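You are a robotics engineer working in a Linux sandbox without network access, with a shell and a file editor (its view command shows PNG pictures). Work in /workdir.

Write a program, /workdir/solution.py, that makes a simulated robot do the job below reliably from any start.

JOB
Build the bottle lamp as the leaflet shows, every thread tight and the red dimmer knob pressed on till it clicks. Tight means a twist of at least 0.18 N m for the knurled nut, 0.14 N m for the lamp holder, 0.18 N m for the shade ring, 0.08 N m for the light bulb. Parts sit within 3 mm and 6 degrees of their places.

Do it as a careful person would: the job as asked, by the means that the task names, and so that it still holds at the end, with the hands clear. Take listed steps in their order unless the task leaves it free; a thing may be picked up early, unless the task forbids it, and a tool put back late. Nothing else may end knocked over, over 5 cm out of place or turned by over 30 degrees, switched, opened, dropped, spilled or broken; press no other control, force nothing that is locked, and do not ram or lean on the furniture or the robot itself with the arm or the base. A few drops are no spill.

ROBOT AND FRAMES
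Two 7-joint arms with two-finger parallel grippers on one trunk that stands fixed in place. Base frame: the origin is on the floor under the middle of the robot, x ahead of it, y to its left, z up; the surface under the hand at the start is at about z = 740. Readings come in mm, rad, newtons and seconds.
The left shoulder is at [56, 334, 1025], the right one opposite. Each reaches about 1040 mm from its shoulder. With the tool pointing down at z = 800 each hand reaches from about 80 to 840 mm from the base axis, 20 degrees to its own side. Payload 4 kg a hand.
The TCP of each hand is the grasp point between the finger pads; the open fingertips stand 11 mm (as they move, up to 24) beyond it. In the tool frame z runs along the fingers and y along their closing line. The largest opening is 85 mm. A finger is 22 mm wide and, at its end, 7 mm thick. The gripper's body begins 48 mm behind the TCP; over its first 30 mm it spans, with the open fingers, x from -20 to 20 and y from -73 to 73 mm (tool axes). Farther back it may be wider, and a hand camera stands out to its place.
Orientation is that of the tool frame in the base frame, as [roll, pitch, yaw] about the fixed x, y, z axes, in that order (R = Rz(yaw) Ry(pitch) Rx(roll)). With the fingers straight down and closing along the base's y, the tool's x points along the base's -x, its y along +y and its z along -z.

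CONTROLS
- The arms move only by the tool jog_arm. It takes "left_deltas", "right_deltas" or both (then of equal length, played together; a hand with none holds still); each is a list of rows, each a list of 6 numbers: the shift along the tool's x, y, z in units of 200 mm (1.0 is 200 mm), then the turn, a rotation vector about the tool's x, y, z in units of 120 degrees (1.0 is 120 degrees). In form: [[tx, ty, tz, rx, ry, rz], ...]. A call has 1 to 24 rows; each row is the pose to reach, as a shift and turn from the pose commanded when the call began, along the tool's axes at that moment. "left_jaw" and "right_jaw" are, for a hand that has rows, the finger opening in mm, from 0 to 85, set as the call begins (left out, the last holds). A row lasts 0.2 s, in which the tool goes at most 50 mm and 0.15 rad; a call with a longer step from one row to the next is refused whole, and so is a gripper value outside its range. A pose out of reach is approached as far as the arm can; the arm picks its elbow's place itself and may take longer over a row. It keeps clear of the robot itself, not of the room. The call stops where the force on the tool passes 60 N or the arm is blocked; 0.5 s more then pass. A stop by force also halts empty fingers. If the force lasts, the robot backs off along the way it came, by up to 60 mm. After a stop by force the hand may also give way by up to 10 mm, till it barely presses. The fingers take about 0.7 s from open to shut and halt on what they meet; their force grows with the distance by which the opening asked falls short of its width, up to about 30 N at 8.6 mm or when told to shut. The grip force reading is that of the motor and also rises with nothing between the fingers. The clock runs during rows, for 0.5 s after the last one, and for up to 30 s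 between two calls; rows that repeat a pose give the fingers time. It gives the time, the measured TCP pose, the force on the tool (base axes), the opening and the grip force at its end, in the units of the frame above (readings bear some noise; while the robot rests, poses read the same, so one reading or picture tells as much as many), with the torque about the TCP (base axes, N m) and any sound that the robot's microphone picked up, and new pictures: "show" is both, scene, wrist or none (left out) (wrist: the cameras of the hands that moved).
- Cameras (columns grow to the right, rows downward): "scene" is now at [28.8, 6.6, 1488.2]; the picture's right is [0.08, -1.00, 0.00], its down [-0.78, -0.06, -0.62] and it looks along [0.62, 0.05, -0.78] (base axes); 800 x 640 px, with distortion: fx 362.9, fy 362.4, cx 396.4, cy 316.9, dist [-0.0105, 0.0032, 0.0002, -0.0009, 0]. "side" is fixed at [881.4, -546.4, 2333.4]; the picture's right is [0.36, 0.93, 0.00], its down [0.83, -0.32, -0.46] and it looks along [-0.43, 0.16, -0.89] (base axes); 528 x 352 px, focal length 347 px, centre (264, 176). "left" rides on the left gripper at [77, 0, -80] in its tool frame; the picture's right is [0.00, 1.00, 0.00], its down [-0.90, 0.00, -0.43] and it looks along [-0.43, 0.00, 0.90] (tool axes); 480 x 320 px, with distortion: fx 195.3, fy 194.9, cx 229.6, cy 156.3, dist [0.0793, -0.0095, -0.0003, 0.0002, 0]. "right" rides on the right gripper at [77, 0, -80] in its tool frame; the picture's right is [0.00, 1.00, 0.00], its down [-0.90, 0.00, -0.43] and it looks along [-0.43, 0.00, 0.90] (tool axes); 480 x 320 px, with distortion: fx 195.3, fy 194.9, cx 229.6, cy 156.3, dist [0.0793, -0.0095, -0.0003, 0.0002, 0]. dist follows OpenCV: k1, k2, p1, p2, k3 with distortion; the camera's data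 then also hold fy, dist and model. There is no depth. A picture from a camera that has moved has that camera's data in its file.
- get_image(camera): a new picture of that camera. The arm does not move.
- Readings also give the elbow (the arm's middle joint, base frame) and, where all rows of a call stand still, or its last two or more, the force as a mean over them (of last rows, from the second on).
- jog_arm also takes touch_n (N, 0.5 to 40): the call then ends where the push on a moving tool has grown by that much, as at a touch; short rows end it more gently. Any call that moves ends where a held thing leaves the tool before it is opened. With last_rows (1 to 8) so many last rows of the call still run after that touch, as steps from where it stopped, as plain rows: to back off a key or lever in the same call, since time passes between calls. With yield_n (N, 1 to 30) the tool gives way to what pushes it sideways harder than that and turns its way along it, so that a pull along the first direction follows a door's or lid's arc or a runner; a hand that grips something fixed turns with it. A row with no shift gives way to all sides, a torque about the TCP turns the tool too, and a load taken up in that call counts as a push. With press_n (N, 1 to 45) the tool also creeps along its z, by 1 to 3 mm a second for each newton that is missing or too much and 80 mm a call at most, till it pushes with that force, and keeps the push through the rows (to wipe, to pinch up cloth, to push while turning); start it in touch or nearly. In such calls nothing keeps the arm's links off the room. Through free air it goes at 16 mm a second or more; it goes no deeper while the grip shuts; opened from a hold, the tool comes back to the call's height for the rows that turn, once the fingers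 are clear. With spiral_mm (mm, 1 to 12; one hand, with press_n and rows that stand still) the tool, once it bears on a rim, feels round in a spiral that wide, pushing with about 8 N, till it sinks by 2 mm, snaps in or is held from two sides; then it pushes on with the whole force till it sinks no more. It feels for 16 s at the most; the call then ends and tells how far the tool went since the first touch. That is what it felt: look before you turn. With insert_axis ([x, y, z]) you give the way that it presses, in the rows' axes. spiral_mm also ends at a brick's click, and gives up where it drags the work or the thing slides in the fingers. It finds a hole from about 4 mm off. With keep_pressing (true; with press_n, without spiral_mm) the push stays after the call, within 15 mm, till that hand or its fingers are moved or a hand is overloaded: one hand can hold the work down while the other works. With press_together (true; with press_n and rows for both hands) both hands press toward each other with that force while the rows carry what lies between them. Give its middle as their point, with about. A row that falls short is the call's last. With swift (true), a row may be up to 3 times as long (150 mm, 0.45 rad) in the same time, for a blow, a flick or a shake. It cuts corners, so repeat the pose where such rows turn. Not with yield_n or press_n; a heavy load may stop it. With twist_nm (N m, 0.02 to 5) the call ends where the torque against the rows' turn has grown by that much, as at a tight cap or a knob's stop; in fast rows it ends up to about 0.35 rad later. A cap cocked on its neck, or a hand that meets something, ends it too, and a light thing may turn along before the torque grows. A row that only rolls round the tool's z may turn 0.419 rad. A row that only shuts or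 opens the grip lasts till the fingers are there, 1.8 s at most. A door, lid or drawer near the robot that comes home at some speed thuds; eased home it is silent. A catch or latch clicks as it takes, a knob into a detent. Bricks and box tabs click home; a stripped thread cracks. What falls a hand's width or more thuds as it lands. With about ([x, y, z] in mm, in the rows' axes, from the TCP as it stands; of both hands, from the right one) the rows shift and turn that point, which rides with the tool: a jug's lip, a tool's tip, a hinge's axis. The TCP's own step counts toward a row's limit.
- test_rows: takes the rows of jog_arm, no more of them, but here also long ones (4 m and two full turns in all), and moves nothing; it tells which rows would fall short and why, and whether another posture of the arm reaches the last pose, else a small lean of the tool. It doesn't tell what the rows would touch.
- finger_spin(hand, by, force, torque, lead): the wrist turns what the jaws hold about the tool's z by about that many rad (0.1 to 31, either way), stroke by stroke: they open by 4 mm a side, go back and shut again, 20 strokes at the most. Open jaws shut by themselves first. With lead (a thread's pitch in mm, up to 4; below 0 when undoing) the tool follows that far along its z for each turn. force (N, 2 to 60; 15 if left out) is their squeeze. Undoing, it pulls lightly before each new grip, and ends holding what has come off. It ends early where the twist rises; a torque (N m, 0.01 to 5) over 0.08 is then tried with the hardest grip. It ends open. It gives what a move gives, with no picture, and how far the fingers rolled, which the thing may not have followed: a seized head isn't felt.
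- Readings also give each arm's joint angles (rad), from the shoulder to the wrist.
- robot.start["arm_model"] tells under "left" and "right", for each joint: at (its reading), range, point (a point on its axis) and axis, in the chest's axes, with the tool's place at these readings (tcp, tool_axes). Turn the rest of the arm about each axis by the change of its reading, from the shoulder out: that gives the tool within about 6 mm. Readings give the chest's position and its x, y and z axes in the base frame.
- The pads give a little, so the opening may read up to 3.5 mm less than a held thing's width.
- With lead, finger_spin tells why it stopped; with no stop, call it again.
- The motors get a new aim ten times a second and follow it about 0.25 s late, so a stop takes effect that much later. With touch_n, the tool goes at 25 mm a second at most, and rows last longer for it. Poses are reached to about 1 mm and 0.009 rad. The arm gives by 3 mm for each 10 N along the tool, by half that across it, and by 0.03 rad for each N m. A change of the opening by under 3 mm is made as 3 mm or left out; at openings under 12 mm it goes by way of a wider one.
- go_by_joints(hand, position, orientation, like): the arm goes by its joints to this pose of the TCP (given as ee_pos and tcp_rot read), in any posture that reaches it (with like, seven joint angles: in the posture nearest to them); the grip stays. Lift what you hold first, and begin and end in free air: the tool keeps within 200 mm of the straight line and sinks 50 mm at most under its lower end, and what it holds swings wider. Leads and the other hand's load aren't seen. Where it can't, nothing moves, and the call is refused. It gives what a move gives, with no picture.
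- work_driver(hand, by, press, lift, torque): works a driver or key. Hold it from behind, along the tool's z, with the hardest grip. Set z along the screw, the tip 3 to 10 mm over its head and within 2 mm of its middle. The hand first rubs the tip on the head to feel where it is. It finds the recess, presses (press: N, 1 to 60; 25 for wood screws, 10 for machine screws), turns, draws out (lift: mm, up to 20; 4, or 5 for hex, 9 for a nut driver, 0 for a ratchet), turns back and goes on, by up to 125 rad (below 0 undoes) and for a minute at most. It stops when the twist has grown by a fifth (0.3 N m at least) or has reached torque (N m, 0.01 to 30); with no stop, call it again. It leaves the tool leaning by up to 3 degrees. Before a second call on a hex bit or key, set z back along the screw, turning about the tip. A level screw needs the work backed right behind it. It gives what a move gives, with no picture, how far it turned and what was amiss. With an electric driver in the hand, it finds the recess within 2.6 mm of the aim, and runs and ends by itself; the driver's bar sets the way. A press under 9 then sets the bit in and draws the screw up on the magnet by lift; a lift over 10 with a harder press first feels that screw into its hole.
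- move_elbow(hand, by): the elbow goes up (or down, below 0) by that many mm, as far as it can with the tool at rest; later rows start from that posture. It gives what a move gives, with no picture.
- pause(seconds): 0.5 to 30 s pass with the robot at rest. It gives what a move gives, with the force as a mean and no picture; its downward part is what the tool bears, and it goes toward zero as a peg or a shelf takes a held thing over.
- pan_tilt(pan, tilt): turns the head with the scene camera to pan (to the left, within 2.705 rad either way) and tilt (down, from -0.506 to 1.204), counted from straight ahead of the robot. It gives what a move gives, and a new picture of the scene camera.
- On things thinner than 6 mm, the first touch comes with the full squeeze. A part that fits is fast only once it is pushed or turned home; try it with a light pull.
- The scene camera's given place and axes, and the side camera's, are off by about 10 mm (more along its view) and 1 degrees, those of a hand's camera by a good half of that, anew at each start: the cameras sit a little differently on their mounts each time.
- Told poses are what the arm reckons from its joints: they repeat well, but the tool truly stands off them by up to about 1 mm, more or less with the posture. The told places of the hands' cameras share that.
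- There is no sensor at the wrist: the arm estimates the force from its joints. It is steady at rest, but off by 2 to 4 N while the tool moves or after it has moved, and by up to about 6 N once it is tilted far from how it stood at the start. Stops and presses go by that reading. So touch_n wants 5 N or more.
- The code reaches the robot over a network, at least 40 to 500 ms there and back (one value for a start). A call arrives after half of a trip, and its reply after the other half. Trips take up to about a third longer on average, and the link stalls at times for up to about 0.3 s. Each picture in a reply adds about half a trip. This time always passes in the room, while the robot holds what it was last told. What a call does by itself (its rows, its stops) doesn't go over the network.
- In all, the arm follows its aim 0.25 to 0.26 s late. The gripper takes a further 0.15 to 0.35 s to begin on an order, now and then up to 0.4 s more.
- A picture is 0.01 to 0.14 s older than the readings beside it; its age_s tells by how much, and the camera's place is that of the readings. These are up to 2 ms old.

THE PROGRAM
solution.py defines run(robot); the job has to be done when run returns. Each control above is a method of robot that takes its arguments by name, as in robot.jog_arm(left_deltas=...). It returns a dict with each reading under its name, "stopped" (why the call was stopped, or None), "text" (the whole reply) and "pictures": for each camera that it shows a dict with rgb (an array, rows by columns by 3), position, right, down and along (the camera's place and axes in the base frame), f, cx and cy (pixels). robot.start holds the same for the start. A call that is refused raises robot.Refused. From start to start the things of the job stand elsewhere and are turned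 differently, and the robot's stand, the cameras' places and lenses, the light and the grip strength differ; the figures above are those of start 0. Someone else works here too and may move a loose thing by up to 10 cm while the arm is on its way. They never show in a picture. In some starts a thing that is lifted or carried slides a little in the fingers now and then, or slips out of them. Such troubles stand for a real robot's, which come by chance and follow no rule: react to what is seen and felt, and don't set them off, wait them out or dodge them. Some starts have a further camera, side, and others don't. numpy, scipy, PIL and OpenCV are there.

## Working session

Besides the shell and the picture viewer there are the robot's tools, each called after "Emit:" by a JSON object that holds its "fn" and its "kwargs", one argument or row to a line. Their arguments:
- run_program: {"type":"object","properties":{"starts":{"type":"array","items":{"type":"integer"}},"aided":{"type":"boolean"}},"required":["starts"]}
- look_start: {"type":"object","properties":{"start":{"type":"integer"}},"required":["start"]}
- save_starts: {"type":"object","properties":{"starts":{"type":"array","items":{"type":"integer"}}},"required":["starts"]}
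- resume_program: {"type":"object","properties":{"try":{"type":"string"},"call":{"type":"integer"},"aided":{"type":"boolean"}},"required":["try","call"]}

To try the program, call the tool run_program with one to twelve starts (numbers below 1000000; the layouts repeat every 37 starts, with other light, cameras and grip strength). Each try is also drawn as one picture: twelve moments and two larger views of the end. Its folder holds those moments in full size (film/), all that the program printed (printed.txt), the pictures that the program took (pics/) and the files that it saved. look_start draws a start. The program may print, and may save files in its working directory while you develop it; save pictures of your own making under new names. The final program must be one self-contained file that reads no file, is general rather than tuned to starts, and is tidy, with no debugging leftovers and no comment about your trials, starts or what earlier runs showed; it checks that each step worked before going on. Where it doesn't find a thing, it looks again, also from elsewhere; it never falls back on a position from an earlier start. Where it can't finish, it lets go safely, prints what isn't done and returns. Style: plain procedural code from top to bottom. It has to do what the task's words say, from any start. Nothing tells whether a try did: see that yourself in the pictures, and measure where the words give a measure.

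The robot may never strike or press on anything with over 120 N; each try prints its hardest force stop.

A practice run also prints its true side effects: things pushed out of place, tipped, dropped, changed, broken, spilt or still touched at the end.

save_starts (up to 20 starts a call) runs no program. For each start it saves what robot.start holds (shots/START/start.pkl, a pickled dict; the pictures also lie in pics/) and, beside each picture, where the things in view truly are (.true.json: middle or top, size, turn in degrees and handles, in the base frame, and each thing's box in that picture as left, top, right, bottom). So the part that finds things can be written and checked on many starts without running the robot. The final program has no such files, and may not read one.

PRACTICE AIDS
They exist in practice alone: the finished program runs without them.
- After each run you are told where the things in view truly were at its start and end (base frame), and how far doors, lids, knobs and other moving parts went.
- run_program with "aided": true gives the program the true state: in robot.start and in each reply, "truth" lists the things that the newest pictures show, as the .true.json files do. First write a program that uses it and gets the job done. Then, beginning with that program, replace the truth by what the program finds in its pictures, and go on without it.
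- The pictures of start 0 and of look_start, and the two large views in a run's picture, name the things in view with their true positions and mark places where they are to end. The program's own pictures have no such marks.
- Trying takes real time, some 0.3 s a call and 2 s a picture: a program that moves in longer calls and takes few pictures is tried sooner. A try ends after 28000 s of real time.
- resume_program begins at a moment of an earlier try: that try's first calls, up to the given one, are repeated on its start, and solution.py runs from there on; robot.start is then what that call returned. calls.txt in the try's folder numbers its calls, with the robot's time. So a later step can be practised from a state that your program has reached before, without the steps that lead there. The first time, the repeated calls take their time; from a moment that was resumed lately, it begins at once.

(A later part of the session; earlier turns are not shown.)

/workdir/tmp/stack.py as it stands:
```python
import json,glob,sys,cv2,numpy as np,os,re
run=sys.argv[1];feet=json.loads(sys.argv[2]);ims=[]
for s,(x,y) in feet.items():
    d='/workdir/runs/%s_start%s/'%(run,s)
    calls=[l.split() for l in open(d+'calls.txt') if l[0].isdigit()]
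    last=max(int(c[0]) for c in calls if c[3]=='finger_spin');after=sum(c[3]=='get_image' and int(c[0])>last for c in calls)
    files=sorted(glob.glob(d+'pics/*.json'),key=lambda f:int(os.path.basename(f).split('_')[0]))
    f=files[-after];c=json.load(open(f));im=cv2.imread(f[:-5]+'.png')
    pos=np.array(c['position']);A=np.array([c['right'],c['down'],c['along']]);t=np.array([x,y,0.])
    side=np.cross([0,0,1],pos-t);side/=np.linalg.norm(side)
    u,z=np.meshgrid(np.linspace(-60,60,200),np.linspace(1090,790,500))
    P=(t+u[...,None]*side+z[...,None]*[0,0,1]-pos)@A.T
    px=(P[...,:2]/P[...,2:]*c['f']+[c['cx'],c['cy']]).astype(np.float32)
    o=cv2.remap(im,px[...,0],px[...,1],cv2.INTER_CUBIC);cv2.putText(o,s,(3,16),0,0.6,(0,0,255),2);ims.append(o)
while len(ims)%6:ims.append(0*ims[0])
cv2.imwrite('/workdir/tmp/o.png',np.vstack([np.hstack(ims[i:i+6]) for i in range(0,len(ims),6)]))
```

```bash
cd /workdir && cat src/h_plan.py src/a_base.py
```

```text
# ---------------------------------------------------------------- planning

def room(gaps, enough):
    """Merit of gaps: 0 where they are wide enough, and falling steeply once they are closed."""
    return np.minimum(gaps, enough) - enough + 8 * np.minimum(gaps, 0)


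def holds(name):
    """Ways to hold a part: the tool's angle to its axis, its middle in the tool frame, and how sure the grip is (0 to 5)."""
    low, high, _ = GRIPS[name]
    width = grip_width(name)
    angles, across, depth = combinations(np.arange(-70, 181, 10), (-6, -3, 0, 3, 6), (2, 3.5, 5, 6.5, 8, 10, 13, 16))
    rots = tool_rot(0, angles)
    spots = np.stack([across, 0 * across, fingertip(width) - depth], 1)
    contact = spots[:, None] + rots[:, None, 2] * np.linspace(-0.5, 0.5, 9)[:, None] * (high - low)
    sure = np.clip(3 - corner_gap(np.abs(contact[..., 0]) - 8, contact[..., 2] - fingertip(width) + 3), 0, 5).mean(1)
    centres = spots - rots[:, 2] * ((low + high) / 2 - half_height(name))
    hand = placed(hand_spheres(width + 4), -(rots @ centres[..., None])[..., 0], rots)
    gaps = post_gaps(*hand, posts_of(name, upright(0 * UP), 0.3))
    keep = (sure > 1.2) & (gaps[:, :24].min(1) > 1.0) & (gaps[:, 24:].min(1) > 3)
    return angles[keep], centres[keep], sure[keep] - 0.03 * np.abs(across[keep])


def grasps(name):
    """Poses of the tool that hold a loose part with the fingers clear of the floor, with their angles and merits."""
    place = STATE["parts"][name]
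    angles, centres, sure = holds(name)
    spheres, rows = hand_spheres(grip_width(name))[:24], []
    for sign in (1, -1) if name in SYMMETRIC else (1,):
        frame = np.array([place["spoke"], np.cross(sign * place["axis"], place["spoke"]), sign * place["axis"]]).T
        for turn in np.arange(45, 360, 90) if name == "carrier" else heading(frame[2]) + np.arange(0, 360, 10):
            rots = frame @ tool_rot(turn, angles)
            positions = place["centre"] - (rots @ centres[..., None])[..., 0]
            usable = (rots[:, 2, 2] < -0.35) & (np.abs(rots[:, 2, 1]) < 0.4) & (floor_gaps(*placed(spheres, positions, rots)).min(1) > 1.2)
            merits = 4 * (sure - 5) - 0.1 * np.abs(angles - GRIPS[name][2]) - 25 * np.abs(rots[:, 2, 1])
            for angle in np.unique(angles[usable]):
                alike = np.flatnonzero(usable & (angles == angle))
                rows += [(positions[k], rots[k], angle, sign, merits[k]) for k in alike[np.argsort(-merits[alike])[:4]]]
    return [np.array(column) for column in zip(*rows)]


def plan_grasp(name, onward):
    """The best way to pick a part up, or None; onward(hand, name, hold) gives the merit of what is to follow."""
    place, width, posts = STATE["parts"][name], grip_width(name), obstacles([name])
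    found = grasps(name)
    if not found:
        return None
    positions, rots, angles, signs, merits = found
    top = place["centre"][2] + reach_along(name, place["axis"], UP)
    lifts = unit(UP - rots[:, :, 1] * rots[:, 2, 1:2]) * np.maximum(top + 36 - positions[:, 2:], 30)
    shut = hand_gaps(positions, rots, width, posts)[1]
    by_jaw = []
    for spare, price in ((16, 0), (8, 3)):
        _, fingers, rest = np.array([hand_gaps(positions + s * lifts, rots, width + spare, posts) for s in (0, 0.5, 1)]).transpose(1, 0, 2)
        by_jaw.append(np.where(np.minimum(fingers[2], rest[2]) > 3, -price, -np.inf)
                      + 2 * room(np.minimum(fingers.min(0), shut), 4) + room(rest.min(0), 14))
    merits = merits + np.max(by_jaw, axis=0) + jitter(len(merits))
    merits = np.array([merits + reach_merit(hand, [positions, positions + lifts, positions + lifts + 25 * UP], rots) - 10
                       + room(forearm_gaps(hand, positions, rots, posts), 14) for hand in HANDS])
    best, best_merit, tried = None, -120.0, []
    for side, k in zip(*np.unravel_index(np.argsort(-merits, axis=None), merits.shape)):
        if merits[side, k] <= best_merit:
            break
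        hold = carried(dict(place, axis=signs[k] * place["axis"]), rots[k].T, -rots[k].T @ positions[k])
        kind = (side, angles[k], round(heading(frame_along(hold["axis"]).T @ hold["spoke"]) % 90 / 10) * (name in SPOKED))
        alike = [centre for other, centre in tried if other == kind]
        if len(alike) < 3 and all(np.linalg.norm(centre - hold["centre"]) > 0.5 for centre in alike):
            tried.append((kind, hold["centre"]))
            merit = merits[side, k] + onward(HANDS[side], name, hold)[0]
            if merit > best_merit:
                best_merit = merit
                best = {"hand": HANDS[side], "hold": hold, "position": positions[k], "rot": rots[k], "lift": lifts[k],
                        "jaw": width + (16 if by_jaw[0][k] >= by_jaw[1][k] else 8), "merit": merit}
    return best


def plan_placing(hand, name, hold):
    """Merit of putting a part on the lamp as it is held, and the pose of the tool just above the lamp."""
    seat, base = seat_of(name), frame_along(hold["axis"]).T
    turns = np.arange(0, 360, 15)
    rots = turned_by(heading(seat["spoke"]) - heading(base @ hold["spoke"]) + turns) @ base
    down = seat["centre"] + run_of(name) * UP - rots @ hold["centre"]
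    rise = STEPS[name][1] + HOVER - STEPS[name][0] - run_of(name)
    stations = [down + height * UP for height in np.linspace(0, rise, 3 + int(rise / 25))] + [down - 45 * rots[:, :, 2]]
    merits = reach_merit(hand, stations + [down + (rise + 20) * UP], rots) - 10 - 20 * (name in SPOKED) * (turns % 90 > 0)
    if np.isfinite(merits).any():
        positions, repeated, posts = np.vstack(stations), np.tile(rots, (len(stations), 1, 1)), obstacles([name])
        _, fingers, rest = hand_gaps(positions, repeated, grip_width(name) + 8, posts)
        rest = np.minimum(rest, forearm_gaps(hand, positions, repeated, posts))
        fingers, rest = (gaps.reshape(len(stations), -1).min(0) for gaps in (fingers, rest))
        merits = merits + 2 * room(fingers, 1) + np.where(rest > 2, room(rest, 12) + 0.03 * (rest - 40), -np.inf) + jitter(len(rots)) / 2
    best = merits.argmax()
    return merits[best], down[best] + rise * UP, rots[best]


def plan_peek(hand, position, rot):
    """The offset from above the lamp at which the camera sees the lamp past the held part."""
    hold = STATE["held"][hand]
    name, last = hold["name"], lamp_parts()[-1]
    top = np.r_[seat_of(name)["centre"][:2], STEPS[name][1]]
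    probes = top + circle(9.0, 8)
    if last not in ("foot", "knob"):
        probes = np.vstack([probes, STATE["parts"][last]["centre"] + circle(radius_of(last) + 3, 8)])
    offsets = np.vstack([circle(radius, 12) + lift * UP for radius in (30, 45, 60, 80, 105, 130) for lift in (3, 30)])
    rots, posts = np.tile(rot, (len(offsets), 1, 1)), obstacles()
    view = make_view(STATE["pictures"][hand], hand, (position, rot), opening(hand))
    seen = in_sight(view, probes - offsets[:, None], posts_of(name, carried(hold, rot, position))).mean(1)
    gaps = np.min([clearance(hand, position + share * offsets, rots, opening(hand), posts) for share in (0.35, 0.7, 1)], axis=0)
    merits = 80 * seen - 0.15 * np.linalg.norm(offsets, axis=1) + 2 * room(gaps, 10) + jitter(len(offsets))
    return offsets[(merits + np.maximum(reach_merit(hand, [position + offsets, position + 0 * offsets], rots), -500)).argmax()]


def plan_spin(position):
    """Merit, hand and orientation for gripping straight from above at a point."""
    rots = tool_rot(np.arange(-180, 180, 15))
    stations = [np.tile(position + height * UP, (len(rots), 1)) for height in (-10, 30)]
    choices = []
    for hand in HANDS:
        merits = reach_merit(hand, stations, rots) - 0.5 * np.abs(elbow_up(hand, stations[0], rots)[2][:, 6]) - STATE["parked"][hand]
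        choices.append((merits.max(), hand, rots[merits.argmax()]))
    return max(choices, key=lambda choice: choice[0])


def plan_push(point):
    """Merit, hand and pose for pressing straight down on a point with the lowest edge of the shut fingertips."""
    azimuths, tilts = combinations(np.arange(-180, 180, 15), (-30, -22, -15, 15, 22, 30, 40))
    rots, posts = tool_rot(azimuths, tilts), obstacles(["knob"])
    edges = np.stack([-10 * np.sign(tilts), 0 * tilts, np.full(len(tilts), fingertip(0))], 1)
    positions = point - (rots @ edges[..., None])[..., 0]
    choices = []
    for hand in HANDS:
        gaps = np.min([clearance(hand, positions + rise * UP, rots, width, posts) for rise, width in ((0, 0), (25, 30))], axis=0)
        merits = (reach_merit(hand, [positions, positions + 25 * UP], rots) + np.where(gaps > 5, room(gaps, 14), -np.inf)
                  - 0.2 * np.abs(tilts) - 2 * STATE["parked"][hand] + jitter(len(rots)))
        choices.append((merits.max(), hand, positions[merits.argmax()], rots[merits.argmax()]))
    return max(choices, key=lambda choice: choice[0])


def ease_at(spot):
    """How easily a lamp on this spot can be screwed together from above: up to 10, or -inf."""
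    return plan_spin(np.r_[spot[:2], STEPS["shade"][1]])[0]


def way_to_slide():
    """A short, free way along the board that takes the lamp to a handy spot."""
    foot, posts = STATE["parts"]["foot"]["centre"], np.array(obstacles(lamp_parts()))
    ways = np.pad(disc(160, 16), ((0, 0), (0, 1)))
    gaps = np.min([(apart((foot + share * ways)[:, None], posts) - posts[:, 2]).min(1) for share in (0.33, 0.67, 1)], axis=0)
    ease = np.array([min(ease_at(foot + way), 6.0) for way in ways])
    overhang = np.maximum(np.abs(seen_from("board", foot + ways).T) + 60 - BOARD_HALF, 0).sum(1)
    return ways[(3 * ease + room(gaps - radius_of("foot"), 10) - overhang - 0.05 * np.linalg.norm(ways, axis=1)).argmax()]


def plan_sliding(way, width):
    """Merit, hand and pose for holding the lamp low down from the side all along a way."""
    azimuths, tilts, heights = combinations(np.arange(-180, 180, 15), (-80, -65, 50, 65, 80), (820, 835, 850))
    rots, loose = tool_rot(azimuths, tilts), obstacles(lamp_parts())
    positions = np.r_[STATE["parts"]["foot"]["centre"][:2], 0] + heights[:, None] * UP - 4 * rots[:, :, 2]
    before = [positions - back * rots[:, :, 2] for back in (0, 30, 60)]
    after = [station + share * way for station in before for share in (0.5, 1)]
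    choices = []
    for hand in HANDS:
        gaps = np.min([clearance(hand, station, rots, width, posts) for stations, posts in ((before, obstacles()), (after, loose))
                       for station in stations], axis=0)
        merits = (reach_merit(hand, before + after, rots) + np.where(gaps > 3, 2 * room(gaps, 10), -np.inf)
                  - 0.1 * (heights - 820) + jitter(len(rots)))
        choices.append((merits.max(), hand, positions[merits.argmax()], rots[merits.argmax()]))
    return max(choices, key=lambda choice: choice[0])


def free_spots(name):
    """The best free spots on the board for a part, and their merits."""
    extent = 83.0 if name == "carrier" else radius_of(name) if name in ("foot", "shade") else size_of(name)
    xs, ys = combinations(*[np.arange(extent + 2 - half, half - extent - 2, 12.0) for half in BOARD_HALF])
    spots, posts = np.array([on_board(x, y) for x, y in zip(xs, ys)]), np.array(obstacles([name]))
    gaps = (apart(spots[:, None], posts) - posts[:, 2]).min(1) - extent
    shoulders = np.array([apart(spots, STATE["arms"][hand]["shoulder"]) for hand in HANDS])
    merits = np.where(gaps > 6, 0.4 * room(gaps, 45), -np.inf) - 0.05 * np.maximum(shoulders.max(0) - 600, 0) + jitter(len(spots))
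    if name == "foot":
        merits -= 0.5 * np.maximum(shoulders.min(0) - 575, 0)
    best = np.argsort(-merits)[:8]
    return spots[best], merits[best] - merits.max()


def plan_setting(hand, name, hold):
    """Merit of setting a part down on a free spot as it is held, upright if that can be, and the pose of the tool there."""
    angle = np.degrees(np.arctan2(hold["axis"][0], -hold["axis"][2]))
    spots, spot_merits = free_spots(name)
    rests = [(tilt, wrap(angle + sign * tilt)) for tilt in LOOKS[name][1] for sign in (1, -1) if (name, tilt) != ("bulb", 0)]
    best, posts = (-np.inf, None, None), obstacles([name])
    for tilt, tool_tilt in set(rests):
        if abs(tool_tilt) < 75:
            which, azimuths = combinations(range(len(spots)), np.arange(-180, 180, 20))
            rots = tool_rot(azimuths, tool_tilt)
            centres = spots[which.astype(int)] + UP * (settled(name, spots[0], rots[0] @ hold["axis"])[0][2] - BOARD_Z)
            positions = centres - rots @ hold["centre"]
            floor, fingers, rest = hand_gaps(positions, rots, grip_width(name) + 12, posts)
            merits = (spot_merits[which.astype(int)] + reach_merit(hand, [positions, positions + 50 * UP], rots) - 10 - tilt / 6
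                      + np.minimum(floor, 0) + room(np.min([fingers, rest, forearm_gaps(hand, positions, rots, posts)], axis=0), 14))
            best = max(best, (merits.max(), positions[merits.argmax()], rots[merits.argmax()]), key=lambda choice: choice[0])
    return best


def plan_passing(giver, name, hold):
    """Merit of passing a part, held by its lower end, to the other hand, and the poses of both hands as they meet."""
    if hold["axis"][2] < 0.99:
        return -np.inf, None, None
    taker, posts, side = other_hand(giver), obstacles([name]), 1.0 if giver == "left" else -1.0
    x, y, z, swing, roll, quarter = combinations((380, 460), (-130, 0, 130), (1000, 1130), (-25, 0, 25), range(-180, 180, 45), (-90, 90))
    centres, azimuths = np.stack([x, y, z], 1), swing - 90 * side
    giving = tool_rot(azimuths, 90) @ turned_by(roll)
    taking = giving @ np.diag([1.0, -1.0, -1.0]) @ turned_by(quarter)
    low, high, _ = GRIPS[name]
    reach = fingertip(grip_width(name)) + max(low, min((low + high) / 2 - 10, high - 20)) - half_height(name)
    poses = [(giver, centres - giving @ hold["centre"], giving), (taker, centres - reach * taking[:, :, 2], taking)]
    merits = jitter(len(centres))
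    for hand, positions, rots in poses:
        stations = [positions - back * rots[:, :, 2] for back in (0, 110)]
        gaps = np.min([hand_gaps(station, rots, 85, posts) for station in stations], axis=(0, 1))
        gaps = np.min([gaps, forearm_gaps(hand, positions, rots, posts), post_gaps(centres, np.full(len(centres), 85.0), posts)], axis=0)
        merits = merits + reach_merit(hand, stations, rots) - 10 + room(gaps, 25)
    best = merits.argmax()
    return merits[best], *[(positions[best], rots[best]) for _, positions, rots in poses]
"""Builds the bottle lamp of the leaflet with two arms and their hand cameras.

Lengths are in mm and angles in degrees unless a name says otherwise.
"""
import itertools
import re

import cv2
import numpy as np
from scipy.optimize import least_squares
from scipy.spatial.transform import Rotation

UP = np.array([0.0, 0.0, 1.0])
HANDS = ("left", "right")
TABLE_Z = 740.0
BOARD_Z = 749.0
BOARD_HALF = (170.0, 430.0)
FOOT_TOP = 777.0
SHAFT_RADIUS = 52.0
TRAVEL_Z = 915.0
HOVER = 12.0
GIVE = 0.15  # mm that the arm gives sideways for each newton

# The leaflet's steps: the height of each part's underside on the lamp, and the top of what it goes onto.
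STEPS = {
    "knob": (777.0, 786.0), "cup": (777.0, 978.0), "bottle": (781.5, 978.0), "collar": (873.5, 978.0),
    "cap": (893.5, 978.0), "yellow bead": (906.5, 978.0), "spacer": (928.5, 978.0), "green bead": (938.5, 978.0),
    "nut": (956.5, 978.0), "holder": (970.0, 978.0), "carrier": (992.0, 1022.0), "ring": (1001.0, 1022.0),
    "bulb": (1003.0, 1022.0), "shade": (995.0, 1072.0),
}

# How far each thread runs, its pitch, the twist (N m) for it, and how high above the part's underside the fingertips go.
THREADS = {"nut": (10.0, 1.5, 0.26, 2.5), "holder": (5.0, 1.5, 0.21, 27.0), "ring": (6.0, 2.0, 0.26, 2.5),
           "bulb": (8.0, 2.5, 0.12, 35.0)}

# The stretch of each part, from its underside, that the pads hold, and the best angle between tool and axis.
GRIPS = {
    "foot": (165, 195, 55), "knob": (3, 14, 25), "cup": (0.5, 12.5, 55), "bottle": (92, 120, 35), "collar": (0.5, 13, 30),
    "cap": (0.5, 9.5, 30), "yellow bead": (9, 13, 30), "spacer": (0.5, 9.5, 30), "green bead": (7, 11, 30),
    "nut": (0.5, 10.5, 20), "holder": (25, 52, 30), "carrier": (0.5, 8.5, 10), "ring": (0.5, 11.5, 20),
    "bulb": (46, 50, -35), "shade": (100, 110, 25),
}

STATE = {}


class StepFailed(Exception):
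    """A step did not work out; the caller may try it again."""


class LampMoved(StepFailed):
    """The lamp was found elsewhere than expected, and its new place has been noted."""


# ---------------------------------------------------------------- geometry

def unit(v):
    v = np.asarray(v, float)
    return v / np.maximum(np.linalg.norm(v, axis=-1, keepdims=True), 1e-12)


def wrap(angle):
    return (np.asarray(angle) + 180.0) % 360.0 - 180.0


def heading(v):
    return float(np.degrees(np.arctan2(v[1], v[0])))


def level(angle):
    return np.array([np.cos(np.radians(angle)), np.sin(np.radians(angle)), 0.0])


def angle_between(a, b):
    return float(np.degrees(np.arccos(np.clip(unit(a) @ unit(b), -1, 1))))


def tool_rot(azimuth, tilt=0.0, roll=0.0):
    """Tool pointing down with its camera toward azimuth; tilt swings the fingers that way."""
    angles = np.stack(np.broadcast_arrays(azimuth, roll, -np.asarray(tilt, float)), -1)
    return Rotation.from_euler("ZXY", angles, degrees=True).as_matrix() @ np.diag([1.0, -1.0, -1.0])


def turned_by(angles):
    """Rotations about the upward direction."""
    return Rotation.from_rotvec(np.radians(angles)[..., None] * UP).as_matrix()


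def frame_along(axis, start=UP):
    """The least rotation that takes the direction start to axis."""
    cross = np.cross(start, axis)
    if np.linalg.norm(cross) < 1e-9:
        return np.eye(3) if axis @ start > 0 else np.diag([1.0, -1.0, -1.0])
    return Rotation.from_rotvec(unit(cross) * np.arctan2(np.linalg.norm(cross), axis @ start)).as_matrix()


def leaning(azimuth, tilt):
    return level(azimuth) * np.sin(np.radians(tilt)) + UP * np.cos(np.radians(tilt))


def apart(a, b):
    """Level distance between points."""
    return np.linalg.norm(np.asarray(a)[..., :2] - np.asarray(b)[..., :2], axis=-1)


def circle(radius, count):
    return radius * np.array([level(angle) for angle in np.arange(count) * 360 / count])


def combinations(*values):
    return [grid.ravel().astype(float) for grid in np.meshgrid(*values, indexing="ij")]


def jitter(count):
    """Noise for the merits of choices, so that a step that is tried again is done in another way."""
    return 3.0 * min(STATE["setbacks"], 3) * STATE["random"].random(count)
```

```bash
cd /workdir && export OMP_NUM_THREADS=1 OPENBLAS_NUM_THREADS=1; cat src/d_vision.py | sed -n 1,290p; cat dev/vis.py; cat dev/ed.py; cat dev/spy.py
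```

```text
# ---------------------------------------------------------------- cameras

CAMERA_PLACE = np.array([77.0, 0.0, -80.0])
CAMERA_AXES = Rotation.from_euler("YZ", [-25.5, 90], degrees=True).as_matrix()


def make_view(picture, hand, tool, width):
    return {"hand": hand, "rgb": picture["rgb"].astype(np.float32), "tool": tool, "width": width,
            "focal": np.array([picture["f"], picture.get("fy", picture["f"])], float),
            "middle": np.array([picture["cx"], picture["cy"]], float),
            "dist": np.array(picture.get("dist", np.zeros(5)), float),
            "told": (tool[0] + tool[1] @ CAMERA_PLACE, tool[1] @ CAMERA_AXES)}


def eye_of(view, mount=None):
    """Place and axes of the camera, corrected by the error of its mount (shift, rotation vector)."""
    mount = STATE["mounts"][view["hand"]] if mount is None else mount
    position, axes = view["told"]
    return position + axes @ mount[:3], axes @ Rotation.from_rotvec(np.radians(mount[3:])).as_matrix()


def project(view, points, eye=None):
    position, axes = eye or eye_of(view)
    local = (np.asarray(points, float) - position) @ axes
    flat = np.clip(local[..., :2] / np.maximum(local[..., 2:], 1e-3), -1.9, 1.9)
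    x, y, (k1, k2, p1, p2, k3) = flat[..., 0], flat[..., 1], view["dist"]
    r2 = np.minimum(x * x + y * y, 3.0)
    scale = 1 + r2 * (k1 + r2 * (k2 + r2 * k3))
    bent = np.stack([x * scale + 2 * p1 * x * y + p2 * (r2 + 2 * x * x), y * scale + p1 * (r2 + 2 * y * y) + 2 * p2 * x * y], -1)
    return bent * view["focal"] + view["middle"]


def sample(image, pixels):
    pixels = np.asarray(pixels, np.float32)
    if pixels.size == 0:
        return np.zeros(pixels.shape[:-1] + image.shape[2:], np.float32)
    rows = pixels.reshape(-1, pixels.shape[-2], 2)
    values = cv2.remap(image, rows[..., 0], rows[..., 1], cv2.INTER_LINEAR, borderMode=cv2.BORDER_REPLICATE)
    return values.reshape(pixels.shape[:-1] + image.shape[2:])


def open_sight(view):
    """Mask of the picture: 1 where the hand itself is not in the way."""
    half, tip = view["width"] / 2, fingertip(view["width"])
    pieces = [[(11.5, half - 0.3, tip + 0.5), (11.5, half + 8, tip), (11.5, half - 0.3, tip - 40), (11.5, half + 8, tip - 40)],
              [(9, half + 7, tip - 7), (9, half + 14, tip - 9), (12, half + 17, tip - 40), (12, half, tip - 40)],
              [(15, half + 1, tip - 38), (15, half + 30, tip - 39), (16, half / 2 + 52, tip - 66), (20, 66, -75), (20, 12, -70), (18, 9, -56)],
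              [(16, 0, -47), (16, 30, -47), (20, 0, -75), (20, 30, -75)], [(34, 0, -66), (30, 30, -66), (0, 0, -66)]]
    mask = np.ones(view["rgb"].shape[:2], np.float32)
    for piece in pieces:
        for side in (-1, 1):
            corners = np.vstack([np.array(piece) * [x, side, 1] for x in (-1, 1)])
            pixels = project(view, view["tool"][0] + corners @ view["tool"][1].T)
            cv2.fillConvexPoly(mask, cv2.convexHull((pixels * 8).astype(np.int32)), 0, shift=3)
    mask[[0, 1, -2, -1]] = mask[:, [0, 1, -2, -1]] = 0
    return mask


def hidden(eye, points, posts):
    """Which points the posts hide from the eye."""
    posts = np.asarray(posts).reshape(-1, 5)
    rays = eye - points
    offsets = posts[:, :2] - points[..., None, :2]
    ends = np.sort((posts[:, 3:] - points[..., None, 2:]) / (rays[..., None, 2:] + 1e-9), -1)
    nearest = (offsets * rays[..., None, :2]).sum(-1) / ((rays[..., :2] ** 2).sum(-1, keepdims=True) + 1e-9)
    nearest = np.clip(nearest, np.maximum(ends[..., 0], 0), np.minimum(ends[..., 1], 1))
    gaps = np.linalg.norm(offsets - nearest[..., None] * rays[..., None, :2], axis=-1)
    return ((gaps < posts[:, 2]) & (ends[..., 1] > 0) & (ends[..., 0] < 1)).any(-1)


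def in_sight(view, points, blockers=()):
    """Which points lie in the picture and are hidden neither by the hand nor by these posts."""
    if "open" not in view:
        view["open"] = open_sight(view)
    seen = sample(view["open"], project(view, points)) > 0.5
    return seen & ~hidden(eye_of(view)[0], points, blockers) if len(blockers) else seen


def blocking(views, centre, radius, posts):
    """Those of the posts that stand near a line of sight to a ball."""
    posts = np.asarray(posts).reshape(-1, 5)
    grown = posts + radius * np.array([0, 0, 1, -1, 1])
    eyes = np.array([eye_of(view)[0] for view in views])
    return posts[[hidden(eyes, centre[None], post).any() for post in grown]]


def material_map(view, material):
    """For each pixel, how well its colour suits the material, from 0 to 1."""
    if material not in view:
        red, green, blue = np.log(cv2.GaussianBlur(view["rgb"], (0, 0), 0.6) / STATE["wood"][view["hand"]] + 0.06).transpose(2, 0, 1)
        features = ((red - green, 0.04), (blue - green, 0.07), (red - green + 0.45 * (blue - green), 0.03), (green, 0.2))
        view[material] = np.max([np.prod([np.clip(np.minimum(value - low, high - value) / soft + 0.5, 0, 1)
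                                          for (value, soft), low, high in zip(features, box[::2], box[1::2])], axis=0)
                                 for box in MATERIALS[material]], axis=0).astype(np.float32)
    return view[material]


# ---------------------------------------------------------------- outlines

def crossings(section, points, rays):
    """Distances along the rays at which they cross the surface of a turned shape (nan for none)."""
    start, step, normal = section[:, :2], section[:, 2:4], section[:, 4:6]
    rise = (normal * start).sum(1) - normal[:, 1] * points[:, 2:]
    climb = -normal[:, 1] * rays[:, 2:]
    flat = normal[:, 0] ** 2
    a = climb ** 2 - flat * (rays[:, :2] ** 2).sum(1)[:, None]
    b = rise * climb - flat * (points[:, :2] * rays[:, :2]).sum(1)[:, None]
    c = rise ** 2 - flat * (points[:, :2] ** 2).sum(1)[:, None]
    square = b * b - a * c
    root = np.sqrt(np.where(square > -1e-6, np.maximum(square, 0), np.nan))
    far = (-b + np.array([-1, 1])[:, None, None] * root) / np.where(np.abs(a) < 1e-9, 1e-9, a)
    hits = points[:, None] + far[..., None] * rays[:, None]
    offset = np.stack([np.hypot(hits[..., 0], hits[..., 1]), hits[..., 2]], -1) - start
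    share = (offset * step).sum(-1) / (step ** 2).sum(1)
    real = (share >= 0) & (share <= 1) & (np.abs((offset * normal).sum(-1)) < 0.05) & (start[:, 0] + start[:, 0] + step[:, 0] > 0)
    return np.where(real, far, np.nan).transpose(1, 0, 2).reshape(len(points), -1)


def outline(view, section, centre, axis, blockers=(), spacing=2.0):
    """Visible edges of a turned shape: points, their outward directions, and which have the background behind them."""
    eye = eye_of(view)[0]
    across = np.cross(axis, eye - centre + 1e-6)
    frame = np.array([np.cross(unit(across), axis), unit(across), axis])
    eye = frame @ (eye - centre)
    gap = spacing * np.linalg.norm(eye) / view["focal"][0]
    rows = []
    for corner, step, normal, before in section.reshape(-1, 4, 2):
        radius, height = corner
        if radius > 0:
            convex = before[0] * normal[1] - before[1] * normal[0] > 0
            angles = np.linspace(-np.pi, np.pi, int(np.clip(2 * np.pi * radius / gap, 16, 140)), endpoint=False)
            toward = np.stack([eye[0] * np.cos(angles) - radius, np.full(len(angles), eye[2] - height)], 1)
            faces = (toward @ before > 0).astype(int) + (toward @ normal > 0)
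            edge = ((faces == 1) & convex) | ((faces == 2) & (before @ normal < 0.5))
            rows += [(angle, radius, height, *unit(before + normal), 1) for angle in angles[edge]]
        cosine = (normal @ [radius, height - eye[2]]) / max(normal[0] * eye[0], 1e-9)
        if normal[0] > 0.01 and abs(cosine) < 1:
            count = int(np.clip(np.linalg.norm(step) / gap * np.sqrt(1 - cosine ** 2) * eye[0] / np.linalg.norm(eye), 1, 40))
            rows += [(side * np.arccos(cosine), *(corner + (i + 0.5) / count * step), *normal, 0)
                     for i in range(count) for side in (-1, 1)]
    angle, radius, height, out, up, rim = np.array(rows).T
    radial = np.stack([np.cos(angle), np.sin(angle), 0 * angle], 1)
    points = radial * radius[:, None] + UP * height[:, None]
    outward = radial * out[:, None] + UP * up[:, None]
    rays = unit(eye - points)
    far = crossings(section, points + 0.2 * outward, rays)
    square = unit(np.cross(np.cross(UP, radial), rays))
    outward = np.where(rim[:, None] > 0, square * np.where((square * outward).sum(1) < 0, -1, 1)[:, None], outward)
    points, outward = centre + points @ frame, outward @ frame
    keep = ~(far > 0).any(1) & in_sight(view, points, blockers)
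    return points[keep], outward[keep], ~(far < 0).any(1)[keep]


def surface(view, section, centre, axis, blockers=()):
    """Visible points on the faces of a turned shape, and the share of its picture that each stands for."""
    frame = frame_along(axis).T
    eye = frame @ (eye_of(view)[0] - centre)
    gap = max(3.0, np.abs(section[:, :2]).max() / 7)
    rows = []
    for start, step, normal, _ in section.reshape(-1, 4, 2):
        length = np.linalg.norm(step)
        count = int(np.ceil(length / gap))
        for radius, height in start + step * (np.arange(count)[:, None] + 0.5) / count:
            rows += [(angle, radius, height, *normal, radius * length / count)
                     for angle in (np.arange(14) + len(rows) % 3 / 3) * np.pi / 7]
    angle, radius, height, out, up, area = np.array(rows).T
    radial = np.stack([np.cos(angle), np.sin(angle), 0 * angle], 1)
    points, normals = radial * radius[:, None] + UP * height[:, None], radial * out[:, None] + UP * up[:, None]
    facing = (normals * unit(eye - points)).sum(1)
    front = (facing > 0.2) & (area > 0)
    points, normals, area = points[front], normals[front], (area * facing ** 2)[front]
    keep = ~(crossings(section, points + 0.2 * normals, unit(eye - points)) > 0).any(1)
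    points, area = centre + points[keep] @ frame, area[keep] / area[keep].sum()
    keep = in_sight(view, points, blockers)
    return points[keep], area[keep]


def in_picture(view, points, outward):
    """Pixels of edge points and the directions across their edges."""
    eye = eye_of(view)
    pixels = project(view, points, eye)
    along = unit(project(view, points + 0.5 * np.cross(outward, unit(eye[0] - points)), eye) - pixels)
    return pixels, np.stack([along[:, 1], -along[:, 0]], 1)


def contrast(inner, outer):
    """How different two colours are, with a change of hue counting for more than a change of light."""
    change = (inner - outer) / (0.5 * (inner + outer).mean(-1, keepdims=True) + 25)
    hue = inner / (inner.mean(-1, keepdims=True) + 15) - outer / (outer.mean(-1, keepdims=True) + 15)
    return np.sqrt(0.2 * (change ** 2).sum(-1) + (hue ** 2).sum(-1))


def trace(view, points, outward, reach):
    """Looks across an expected outline for the real one: its pixels, their directions and weights."""
    pixels, normals = in_picture(view, points, outward)
    if len(points) == 0:
        return pixels, normals, np.zeros(0)
    offsets = np.arange(-reach - 2.25, reach + 2.3, 0.25)
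    lines = pixels[:, None] + offsets[:, None] * normals[:, None]
    aside = 0.7 * normals[:, None, ::-1] * [-1, 1]
    colours = (sample(view["rgb"], lines - aside) + sample(view["rgb"], lines) + sample(view["rgb"], lines + aside)) / 3
    strength, offsets = contrast(colours[:, :-6], colours[:, 6:]), offsets[3:-3]
    peaks = (strength[:, 4:-4] >= strength[:, 3:-5]) & (strength[:, 4:-4] > strength[:, 5:-3])
    liked = np.sqrt(strength[:, 4:-4]) * peaks * np.exp(-0.5 * (offsets[4:-4] / reach) ** 2)
    best, rows = liked.argmax(1) + 4, np.arange(len(points))
    window = best[:, None] + np.arange(-4, 5)
    changes = (colours[:, :-6] - colours[:, 6:])[rows[:, None], window]
    slopes = (changes * unit(changes[:, 4:5])).sum(-1)
    slopes = np.maximum(slopes - 0.8 * slopes.max(1, keepdims=True), 0) + 1e-9
    found = (slopes * offsets[window]).sum(1) / slopes.sum(1)
    return pixels + found[:, None] * normals, normals, np.clip(strength[rows, best] / 0.15, 0, 1) * (liked.max(1) > 0)


def edge_votes(view, outlines, normals):
    """For each outline, given in pixels, how much of it lies on edges of the picture."""
    strength = contrast(sample(view["rgb"], outlines - 0.8 * normals), sample(view["rgb"], outlines + 0.8 * normals))
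    return np.tanh(strength / 0.3).mean(1)


def disc(radius, step):
    ticks = np.arange(-int(radius / step), int(radius / step) + 1) * step
    grid = np.stack(np.meshgrid(ticks, ticks), -1).reshape(-1, 2)
    return grid[np.hypot(grid[:, 0], grid[:, 1]) <= radius]


def slide(view, section, centre, axis, radius, blockers=()):
    """Moves a shape on the level, by up to radius, to where its outline lies best on the picture's edges; gives how well, and where."""
    points, outward, _ = outline(view, section, centre, axis, blockers, 3.0)
    if len(points) < 15:
        return 0.0, centre
    moves = np.pad(disc(radius, radius / 12), ((0, 0), (0, 1)))
    votes = edge_votes(view, project(view, points + moves[:, None]), in_picture(view, points, outward)[1])
    return votes.max() * len(points) ** 0.25, centre + moves[votes.argmax()]


def misfit(view, points, found, eye=None):
    pixels, normals, weights = found
    return ((project(view, points, eye) - pixels) * normals).sum(1) * weights


def forgiving(squares):
    """A loss that shrugs off stray edges but takes its last five terms, the changes from the guess, in full."""
    loss = np.array([np.log1p(squares), 1 / (1 + squares), -1 / (1 + squares) ** 2])
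    loss[:, -5:] = [squares[-5:], np.ones(5), np.zeros(5)]
    return loss


def refine(views, section, centre, axis, slack, lean=(0, 0), reaches=(2.0, 1.25), blockers=(), frame=None):
    """Fits a shape to the edges in the views.

    slack tells how far it may be from the guess along the frame's axes, lean how far it may tilt from
    the frame's z and how far it may swing round it.
    """
    guess = (np.asarray(centre, float), np.asarray(axis, float))
    frame = np.eye(3) if frame is None else frame
    pivot = unit(np.cross(frame[:, 2], guess[1]) + 1e-6 * frame[:, 0])
    sideways = np.array([pivot, np.cross(guess[1], pivot)]).T
    scale = np.r_[slack, np.radians(lean)]

    def moved(change):
        change = change * scale
        return guess[0] + frame @ change[:3], Rotation.from_rotvec(sideways @ change[3:]).as_matrix()

    change, support = np.zeros(5), 0.0
    for reach in reaches:
        centre, turn = moved(change)
        traced = []
        for view in views:
            points, outward, _ = outline(view, section, centre, turn @ guess[1], blockers)
            if len(points) > 5:
                traced.append((view, (points - centre) @ turn, trace(view, points, outward, reach), eye_of(view)))
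        if not traced:
            return guess[0], guess[1], 0.0

        def errors(change):
            centre, turn = moved(change)
            return np.concatenate([misfit(view, centre + local @ turn.T, found, eye) for view, local, found, eye in traced] + [0.6 * change])

        fit = least_squares(errors, change, loss=forgiving, f_scale=0.3 * reach, max_nfev=12)
        change = fit.x
        weights = np.concatenate([found[2] for _, _, found, _ in traced])
        support = float(np.sum(weights * (np.abs(fit.fun[:-5]) < 0.8 * weights))) / max(len(weights), 35)
    centre, turn = moved(change)
    return centre, turn @ guess[1], support
import sys,time;sys.path.insert(0,'/workdir/dev')
import glob
for f in sorted(glob.glob('/workdir/src/[a-z]_*.py')):exec(compile(open(f).read(),f,'exec'))
from data import *;from mont import mont
np.set_printoptions(precision=2,suppress=True,linewidth=190)
NAMES={'foot':'lamp foot','knob':'dimmer knob','cup':'brass foot cup','bottle':'drilled bottle','collar':'twine collar','cap':'brass neck cap','yellow bead':'yellow wooden bead','spacer':'white spacer','green bead':'green wooden bead','nut':'knurled nut','holder':'lamp holder','carrier':'shade carrier','ring':'shade ring','bulb':'light bulb','shade':'lamp shade'}
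SHORT={v:k for k,v in NAMES.items()}
def zero():STATE['mounts']={c:np.zeros(6) for c in('left','right','scene','side')}
zero();STATE['wood']={}
def V(e):return make_view(e['pic'],e['cam'],e['pose'],e['w'])
def tc(e,n):
    t=e['all'][NAMES[n]];c=np.array(t['centre'],float)
    if t['tilt']==0 and t['foot_top_z'][0]==749:c[2]=749+SHAPES[n][:,1].max()
    return c,t['tilt']
def crop(view,pts,lists,size=200,pad=8):
    px=project(view,pts);lo=px.min(0)-pad;hi=px.max(0)+pad;c=(lo+hi)/2;s=size/(hi-lo).max()
    M=np.array([[s,0,size/2-s*c[0]],[0,s,size/2-s*c[1]]])
    im=cv2.warpAffine(view['rgb'][:,:,::-1].astype(np.uint8),M,(size,size),flags=cv2.INTER_CUBIC)
    for q,col in lists:
        for u in q@M[:,:2].T+M[:,2]:cv2.circle(im,(int(u[0]*16),int(u[1]*16)),14,col,-1,cv2.LINE_AA,4)
    return im
import os
if os.path.exists('/workdir/tmp/refcal_tool.pkl'):REF=pickle.load(open('/workdir/tmp/refcal_tool.pkl','rb'))
def useref(s):
    for h in HANDS:STATE['mounts'][h]=REF[s,h][:6].copy()
def overlay(v,sec,c,ax,size=200,edges=True):
    p,o,b=outline(v,sec,c,ax)
    if len(p)<3:return np.zeros((size,size,3),np.uint8)
    return crop(v,p,[(project(v,p),(0,0,255))],size)
RUNCAL=pickle.load(open('/workdir/tmp/runcal.pkl','rb'))
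def usecal(s):
    STATE['mounts']=dict(RUNCAL[s][0]);STATE['board']=RUNCAL[s][1];STATE['wood']=RUNCAL[s][2] if len(RUNCAL[s])>2 else {}
def fresh(s=0):
    st=pickle.load(open(f'/workdir/shots/{s%37}/start.pkl','rb'))
    STATE.update({"reply":st,"arms": {hand: arm_model(st, hand) for hand in HANDS},"aim": {}, "parked": dict.fromkeys(HANDS, False), "held": {}, "clicked": False,
                  "pictures": {}, "parts": {}, "built": [], "fallen": set(), "lost at": {},
                  "surveyed": True, "looks": [], "lamp unsure": False, "setbacks": 0, "random": np.random.default_rng(1)})
def perr(n,pl,T):
    t=T.get(NAMES[n])
    if t is None:return '?'
    c=np.array(t['centre'],float)
    if n=='carrier':c[2]-=2.2
    tilt=angle_between(pl['axis'],UP)
    dt=min(tilt,180-tilt)-min(t['tilt'],180-t['tilt']) if n in SYMMETRIC else tilt-t['tilt']
    d=pl['centre']-c
    return ' !%s %.0f'%(d.round(1),dt) if np.hypot(*d[:2])>2 or abs(d[2])>2.5 or abs(dt)>4 else ''
def runlog(run,s):return pickle.load(open(f'/workdir/runs/{run}_start{s}/log.pkl','rb'))
def adopt(e,s=0):
    import copy
    fresh(s);STATE.update({k:copy.deepcopy(v) for k,v in e['state'].items() if v is not None});return V(e)
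def true_place(e,n):
    t=e['all'][NAMES[n]];c=np.array(t['centre'],float)
    if n=='carrier':c[2]-=2.2
    return c,t['tilt']
import re,glob
def rep(old,new,count=1):
    hits=[f for f in glob.glob('/workdir/src/*.py') if old in open(f).read()]
    assert len(hits)==1,(len(hits),old[:70])
    s=open(hits[0]).read();assert count==0 or s.count(old)==count,(s.count(old),old[:70])
    open(hits[0],'w').write(s.replace(old,new))
def func(name,new):
    """replace a top-level function (new may hold several, or be empty)"""
    for f in glob.glob('/workdir/src/*.py'):
        s=open(f).read();m=re.search(r'^def %s\(.*?(?=^\S|\Z)'%re.escape(name),s,re.S|re.M)
        m=re.search(r'^def %s\([^\n]*\n(?:[ \t][^\n]*\n|\n)*'%re.escape(name),s,re.M)
        if m:
            last=m.end()==len(s);body=new.strip('\n')
            open(f,'w').write((s[:m.start()]+(body+('\n' if last else '\n\n\n') if body else '')+s[m.end():]).rstrip('\n')+'\n');return
    raise KeyError(name)


# ======================================================== development only
import pickle,time,traceback,copy
np.set_printoptions(precision=1,suppress=True,linewidth=190)
NAMES={'foot':'lamp foot','knob':'dimmer knob','cup':'brass foot cup','bottle':'drilled bottle','collar':'twine collar','cap':'brass neck cap','yellow bead':'yellow wooden bead','spacer':'white spacer','green bead':'green wooden bead','nut':'knurled nut','holder':'lamp holder','carrier':'shade carrier','ring':'shade ring','bulb':'light bulb','shade':'lamp shade'}
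TR={};LOG=[];DET=open('detail.txt','w');CTX=[]
def say(*a):DET.write(' '.join(['%6.0f'%STATE['reply']['time'],*map(str,a)])+'\n');DET.flush()
def tool_angles(rot):
    a,r,p=Rotation.from_matrix(rot@np.diag([1.,-1,-1])).as_euler('ZXY',degrees=True);return np.array([a,-p,r]).round()
def err(n,pl):
    t=TR.get(NAMES[n])
    if t is None or pl is None:return '?'
    c=np.array(t['centre'],float)
    if n=='carrier':c[2]-=2.2
    tilt=angle_between(pl['axis'],UP)
    dt=min(tilt,180-tilt)-min(t['tilt'],180-t['tilt']) if n in SYMMETRIC else tilt-t['tilt']
    d=pl['centre']-c
    return 'err %s tilt %.0f(%.0f)%s'%(d,tilt,t['tilt'],' !!' if np.hypot(*d[:2])>2.2 or abs(d[2])>2.5 or abs(dt)>5 else '')
class Tap:
    def __init__(s,r):s.r=r;s.start=r.start;s.Refused=r.Refused
    def __getattr__(s,n):
        def f(**a):
            r=getattr(s.r,n)(**a)
            for t in r.get('truth') or []:TR[t['name']]=dict(t,time=r.get('time'))
            ex=[l for l in r['text'].split('\n') if l.startswith(('heard','fingers rolled','the left tool went','the right tool went'))]
            if n=='go_by_joints' and r['time']>25 or n=='move_elbow' and a['by']>150:say('      NOTE',n,a['hand'],a.get('by'))
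            if r.get('stopped') or ex or 'press_n' in a:
                h=a.get('hand') or ('left' if 'left_deltas' in a else 'right')
                say('     ',n,{k:v for k,v in a.items() if k in('press_n','touch_n','spiral_mm')},(r.get('stopped') or '')[:95].split(';')[0],ex,r.get(h+'_ee_pos'),'F',r.get(h+'_contact_force'),'w',r.get(h+'_grip_width'))
            return r
        return f
def spy(name,after):
    fn=globals()[name]
    def w(*a,**k):
        CTX.append(name);t0=time.process_time()
        try:r=fn(*a,**k)
        finally:CTX.pop()
        try:
            m=after(r,*a)
            if m is not None:say('  '*len(CTX),name,m,'(%.1fs)'%(time.process_time()-t0) if time.process_time()-t0>4 else '')
        except Exception as e:say('spy',name,repr(e))
        return r
    globals()[name]=w
def _look(v,h):
    keep={k:copy.deepcopy(STATE.get(k)) for k in('parts','built','held','fallen','mounts','wood','board','leaflet','shaft','lost at')}
    LOG.append(dict(ctx=list(CTX),setbacks=STATE['setbacks'],cam=h,pic=STATE['pictures'][h],pose=v['tool'],w=v['width'],time=STATE['reply']['time'],all=dict(TR),state=keep,step=STATE.get('step')))
    return '#%d %s %s %s'%(len(LOG)-1,h[0],v['tool'][0].round(),tool_angles(v['tool'][1]))
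def sc(n):
    p=STATE['parts'].get(n);return '%s score %.2f %s'%(n,p.get('score',-1),err(n,p)) if p else n+' none'
spy('look',_look)
spy('find_parts',lambda r,v:'\n'+'\n'.join('            '+sc(n) for n in LOOKS))
spy('inspect',lambda r,n:sc(n))
spy('track',lambda r,n,v:'%s %s'%(r,sc(n)))
spy('plan_grasp',lambda g,n,o:'%s %s'%(o.__name__,g and '%s merit %.1f phi %.0f tool %s jaw %.0f'%(g['hand'],g['merit'],np.degrees(np.arctan2(g['hold']['axis'][0],-g['hold']['axis'][2])),tool_angles(g['rot']),g['jaw'])))
spy('grip',lambda r,h,n,p:'%s w %.1f'%(r,opening(h)))
_see_hold=see_hold
def see_hold(v):
    g=held_place(v['hand']);n=STATE['held'][v['hand']]['name'];p=_see_hold(v)
    say('  '*len(CTX),'see_hold',n,'moved',v['tool'][1].T@(p['centre']-g['centre']),'%.1f deg'%angle_between(p['axis'],g['axis']),err(n,p),'| prior',err(n,g).replace('!!','SLID'));return p
spy('see_lamp',lambda r,*a:err('foot',STATE['parts']['foot']))
spy('find_shaft',lambda r,*a:'%s %s %s'%(r,r and '%.1f at %.0f'%(np.linalg.norm(STATE['shaft']),heading(STATE['shaft'])),'lamp foot' in TR and wrap(TR['lamp foot']['yaw']-90)))
spy('see_on_lamp',lambda r,n:'rise %s %s true %s'%(r if r is None else round(r,1),sc(n),TR.get(NAMES[n],{}).get('foot_top_z')))
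spy('lower_part',lambda r,h,n:'%s underside %.1f'%(r,underside(h)))
spy('press_knob',lambda r:STATE['clicked'])
spy('screw_down',lambda r,n:r)
spy('slide_lamp',lambda r:'')
spy('follow',lambda r,h,p,*a:None if r else 'NOTE short %s %s %s'%(h,pose(h)[0]-p,STATE['reply'][h+'_joint angles']))
spy('hunt',lambda r,n:n)
spy('set_down',lambda r,h:h)
spy('pass_over',lambda r,h:h)
spy('look_at',lambda *a:None)
spy('line_up',lambda *a:None)
spy('pick',lambda *a:None)
_persist=persist
def persist(step,name):
    STATE['step']=name;say('STEP',name);return _persist(step,name)
import builtins;_print=builtins.print
def print(*a):
    import sys
    e=sys.exc_info()[1]
    if e is not None:say('FAILED' if isinstance(e,StepFailed) else 'FAILED BUG '+repr(e),*a,[f.name for f in traceback.extract_tb(e.__traceback__) if f.name not in('w','s','persist')])
    _print('%.0f'%STATE['reply']['time'],*a)
_run=run
def run(robot):
    for t in robot.start.get('truth') or []:TR[t['name']]=t
    try:_run(Tap(robot))
    except Exception as e:_print('CRASH',repr(e));say(traceback.format_exc())
    finally:
        print('robot time %.0f, cpu %.0f'%(STATE['reply']['time'],time.process_time()));pickle.dump(LOG,open('log.pkl','wb'))
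```

```bash
cd /workdir && export OMP_NUM_THREADS=1 OPENBLAS_NUM_THREADS=1; python3 tmp/stack.py 034 '{"122":[571,-32],"125":[557,8],"129":[486,49],"133":[500,56]}'; ls runs | tail -30; grep -n '"bulb"' src/*.py
```

```text
032_start52
032_start58
032_start65
032_start68
032_start70
032_start71
033_start100
033_start101
033_start103
033_start104
033_start106
033_start109
033_start110
033_start111
033_start112
033_start113
033_start116
033_start117
034_start122
034_start123
034_start124
034_start125
034_start127
034_start128
034_start129
034_start130
034_start131
034_start133
034_start134
034_start135
src/a_base.py:29:    "bulb": (1003.0, 1022.0), "shade": (995.0, 1072.0),
src/a_base.py:34:           "bulb": (8.0, 2.5, 0.12, 35.0)}
src/a_base.py:41:    "bulb": (46, 50, -35), "shade": (100, 110, 25),
src/c_shapes.py:50:    "bulb": turned([(0, 0), (2.7, 0), (5.4, 2.5), (5.4, 19), (6.8, 19.5),
src/c_shapes.py:72:    "cup": ("brass", (0, 180, 90)), "carrier": ("brass", (0, 180)), "bulb": ("white", (71, 0)),
src/f_find.py:167:    out = np.mean(GRIPS["bulb"][:2]) - half_height("bulb")
src/f_find.py:171:        points, outward, _ = outline(view, SHAPES["bulb"], globe - out * axis, axis, blockers)
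src/f_find.py:172:        neck = np.linalg.norm(points - globe, axis=1) > radius_of("bulb") + 2
src/f_find.py:212:    if name == "bulb" and tilt and fits and fits[0]["score"] > 0.3:
src/g_world.py:245:    rolls = name == "bulb" and angle_between(eye_of(view)[0] - pivot, guess["axis"]) > 45
src/g_world.py:290:        bulb = refine([view], SHAPES["bulb"], STATE["parts"]["bulb"]["centre"], UP, (3, 3, 0), blockers=hiding[-1:])[0]
src/h_plan.py:191:    rests = [(tilt, wrap(angle + sign * tilt)) for tilt in LOOKS[name][1] for sign in (1, -1) if (name, tilt) != ("bulb", 0)]
src/i_steps.py:156:            return left > -2.8 or name != "bulb"
```

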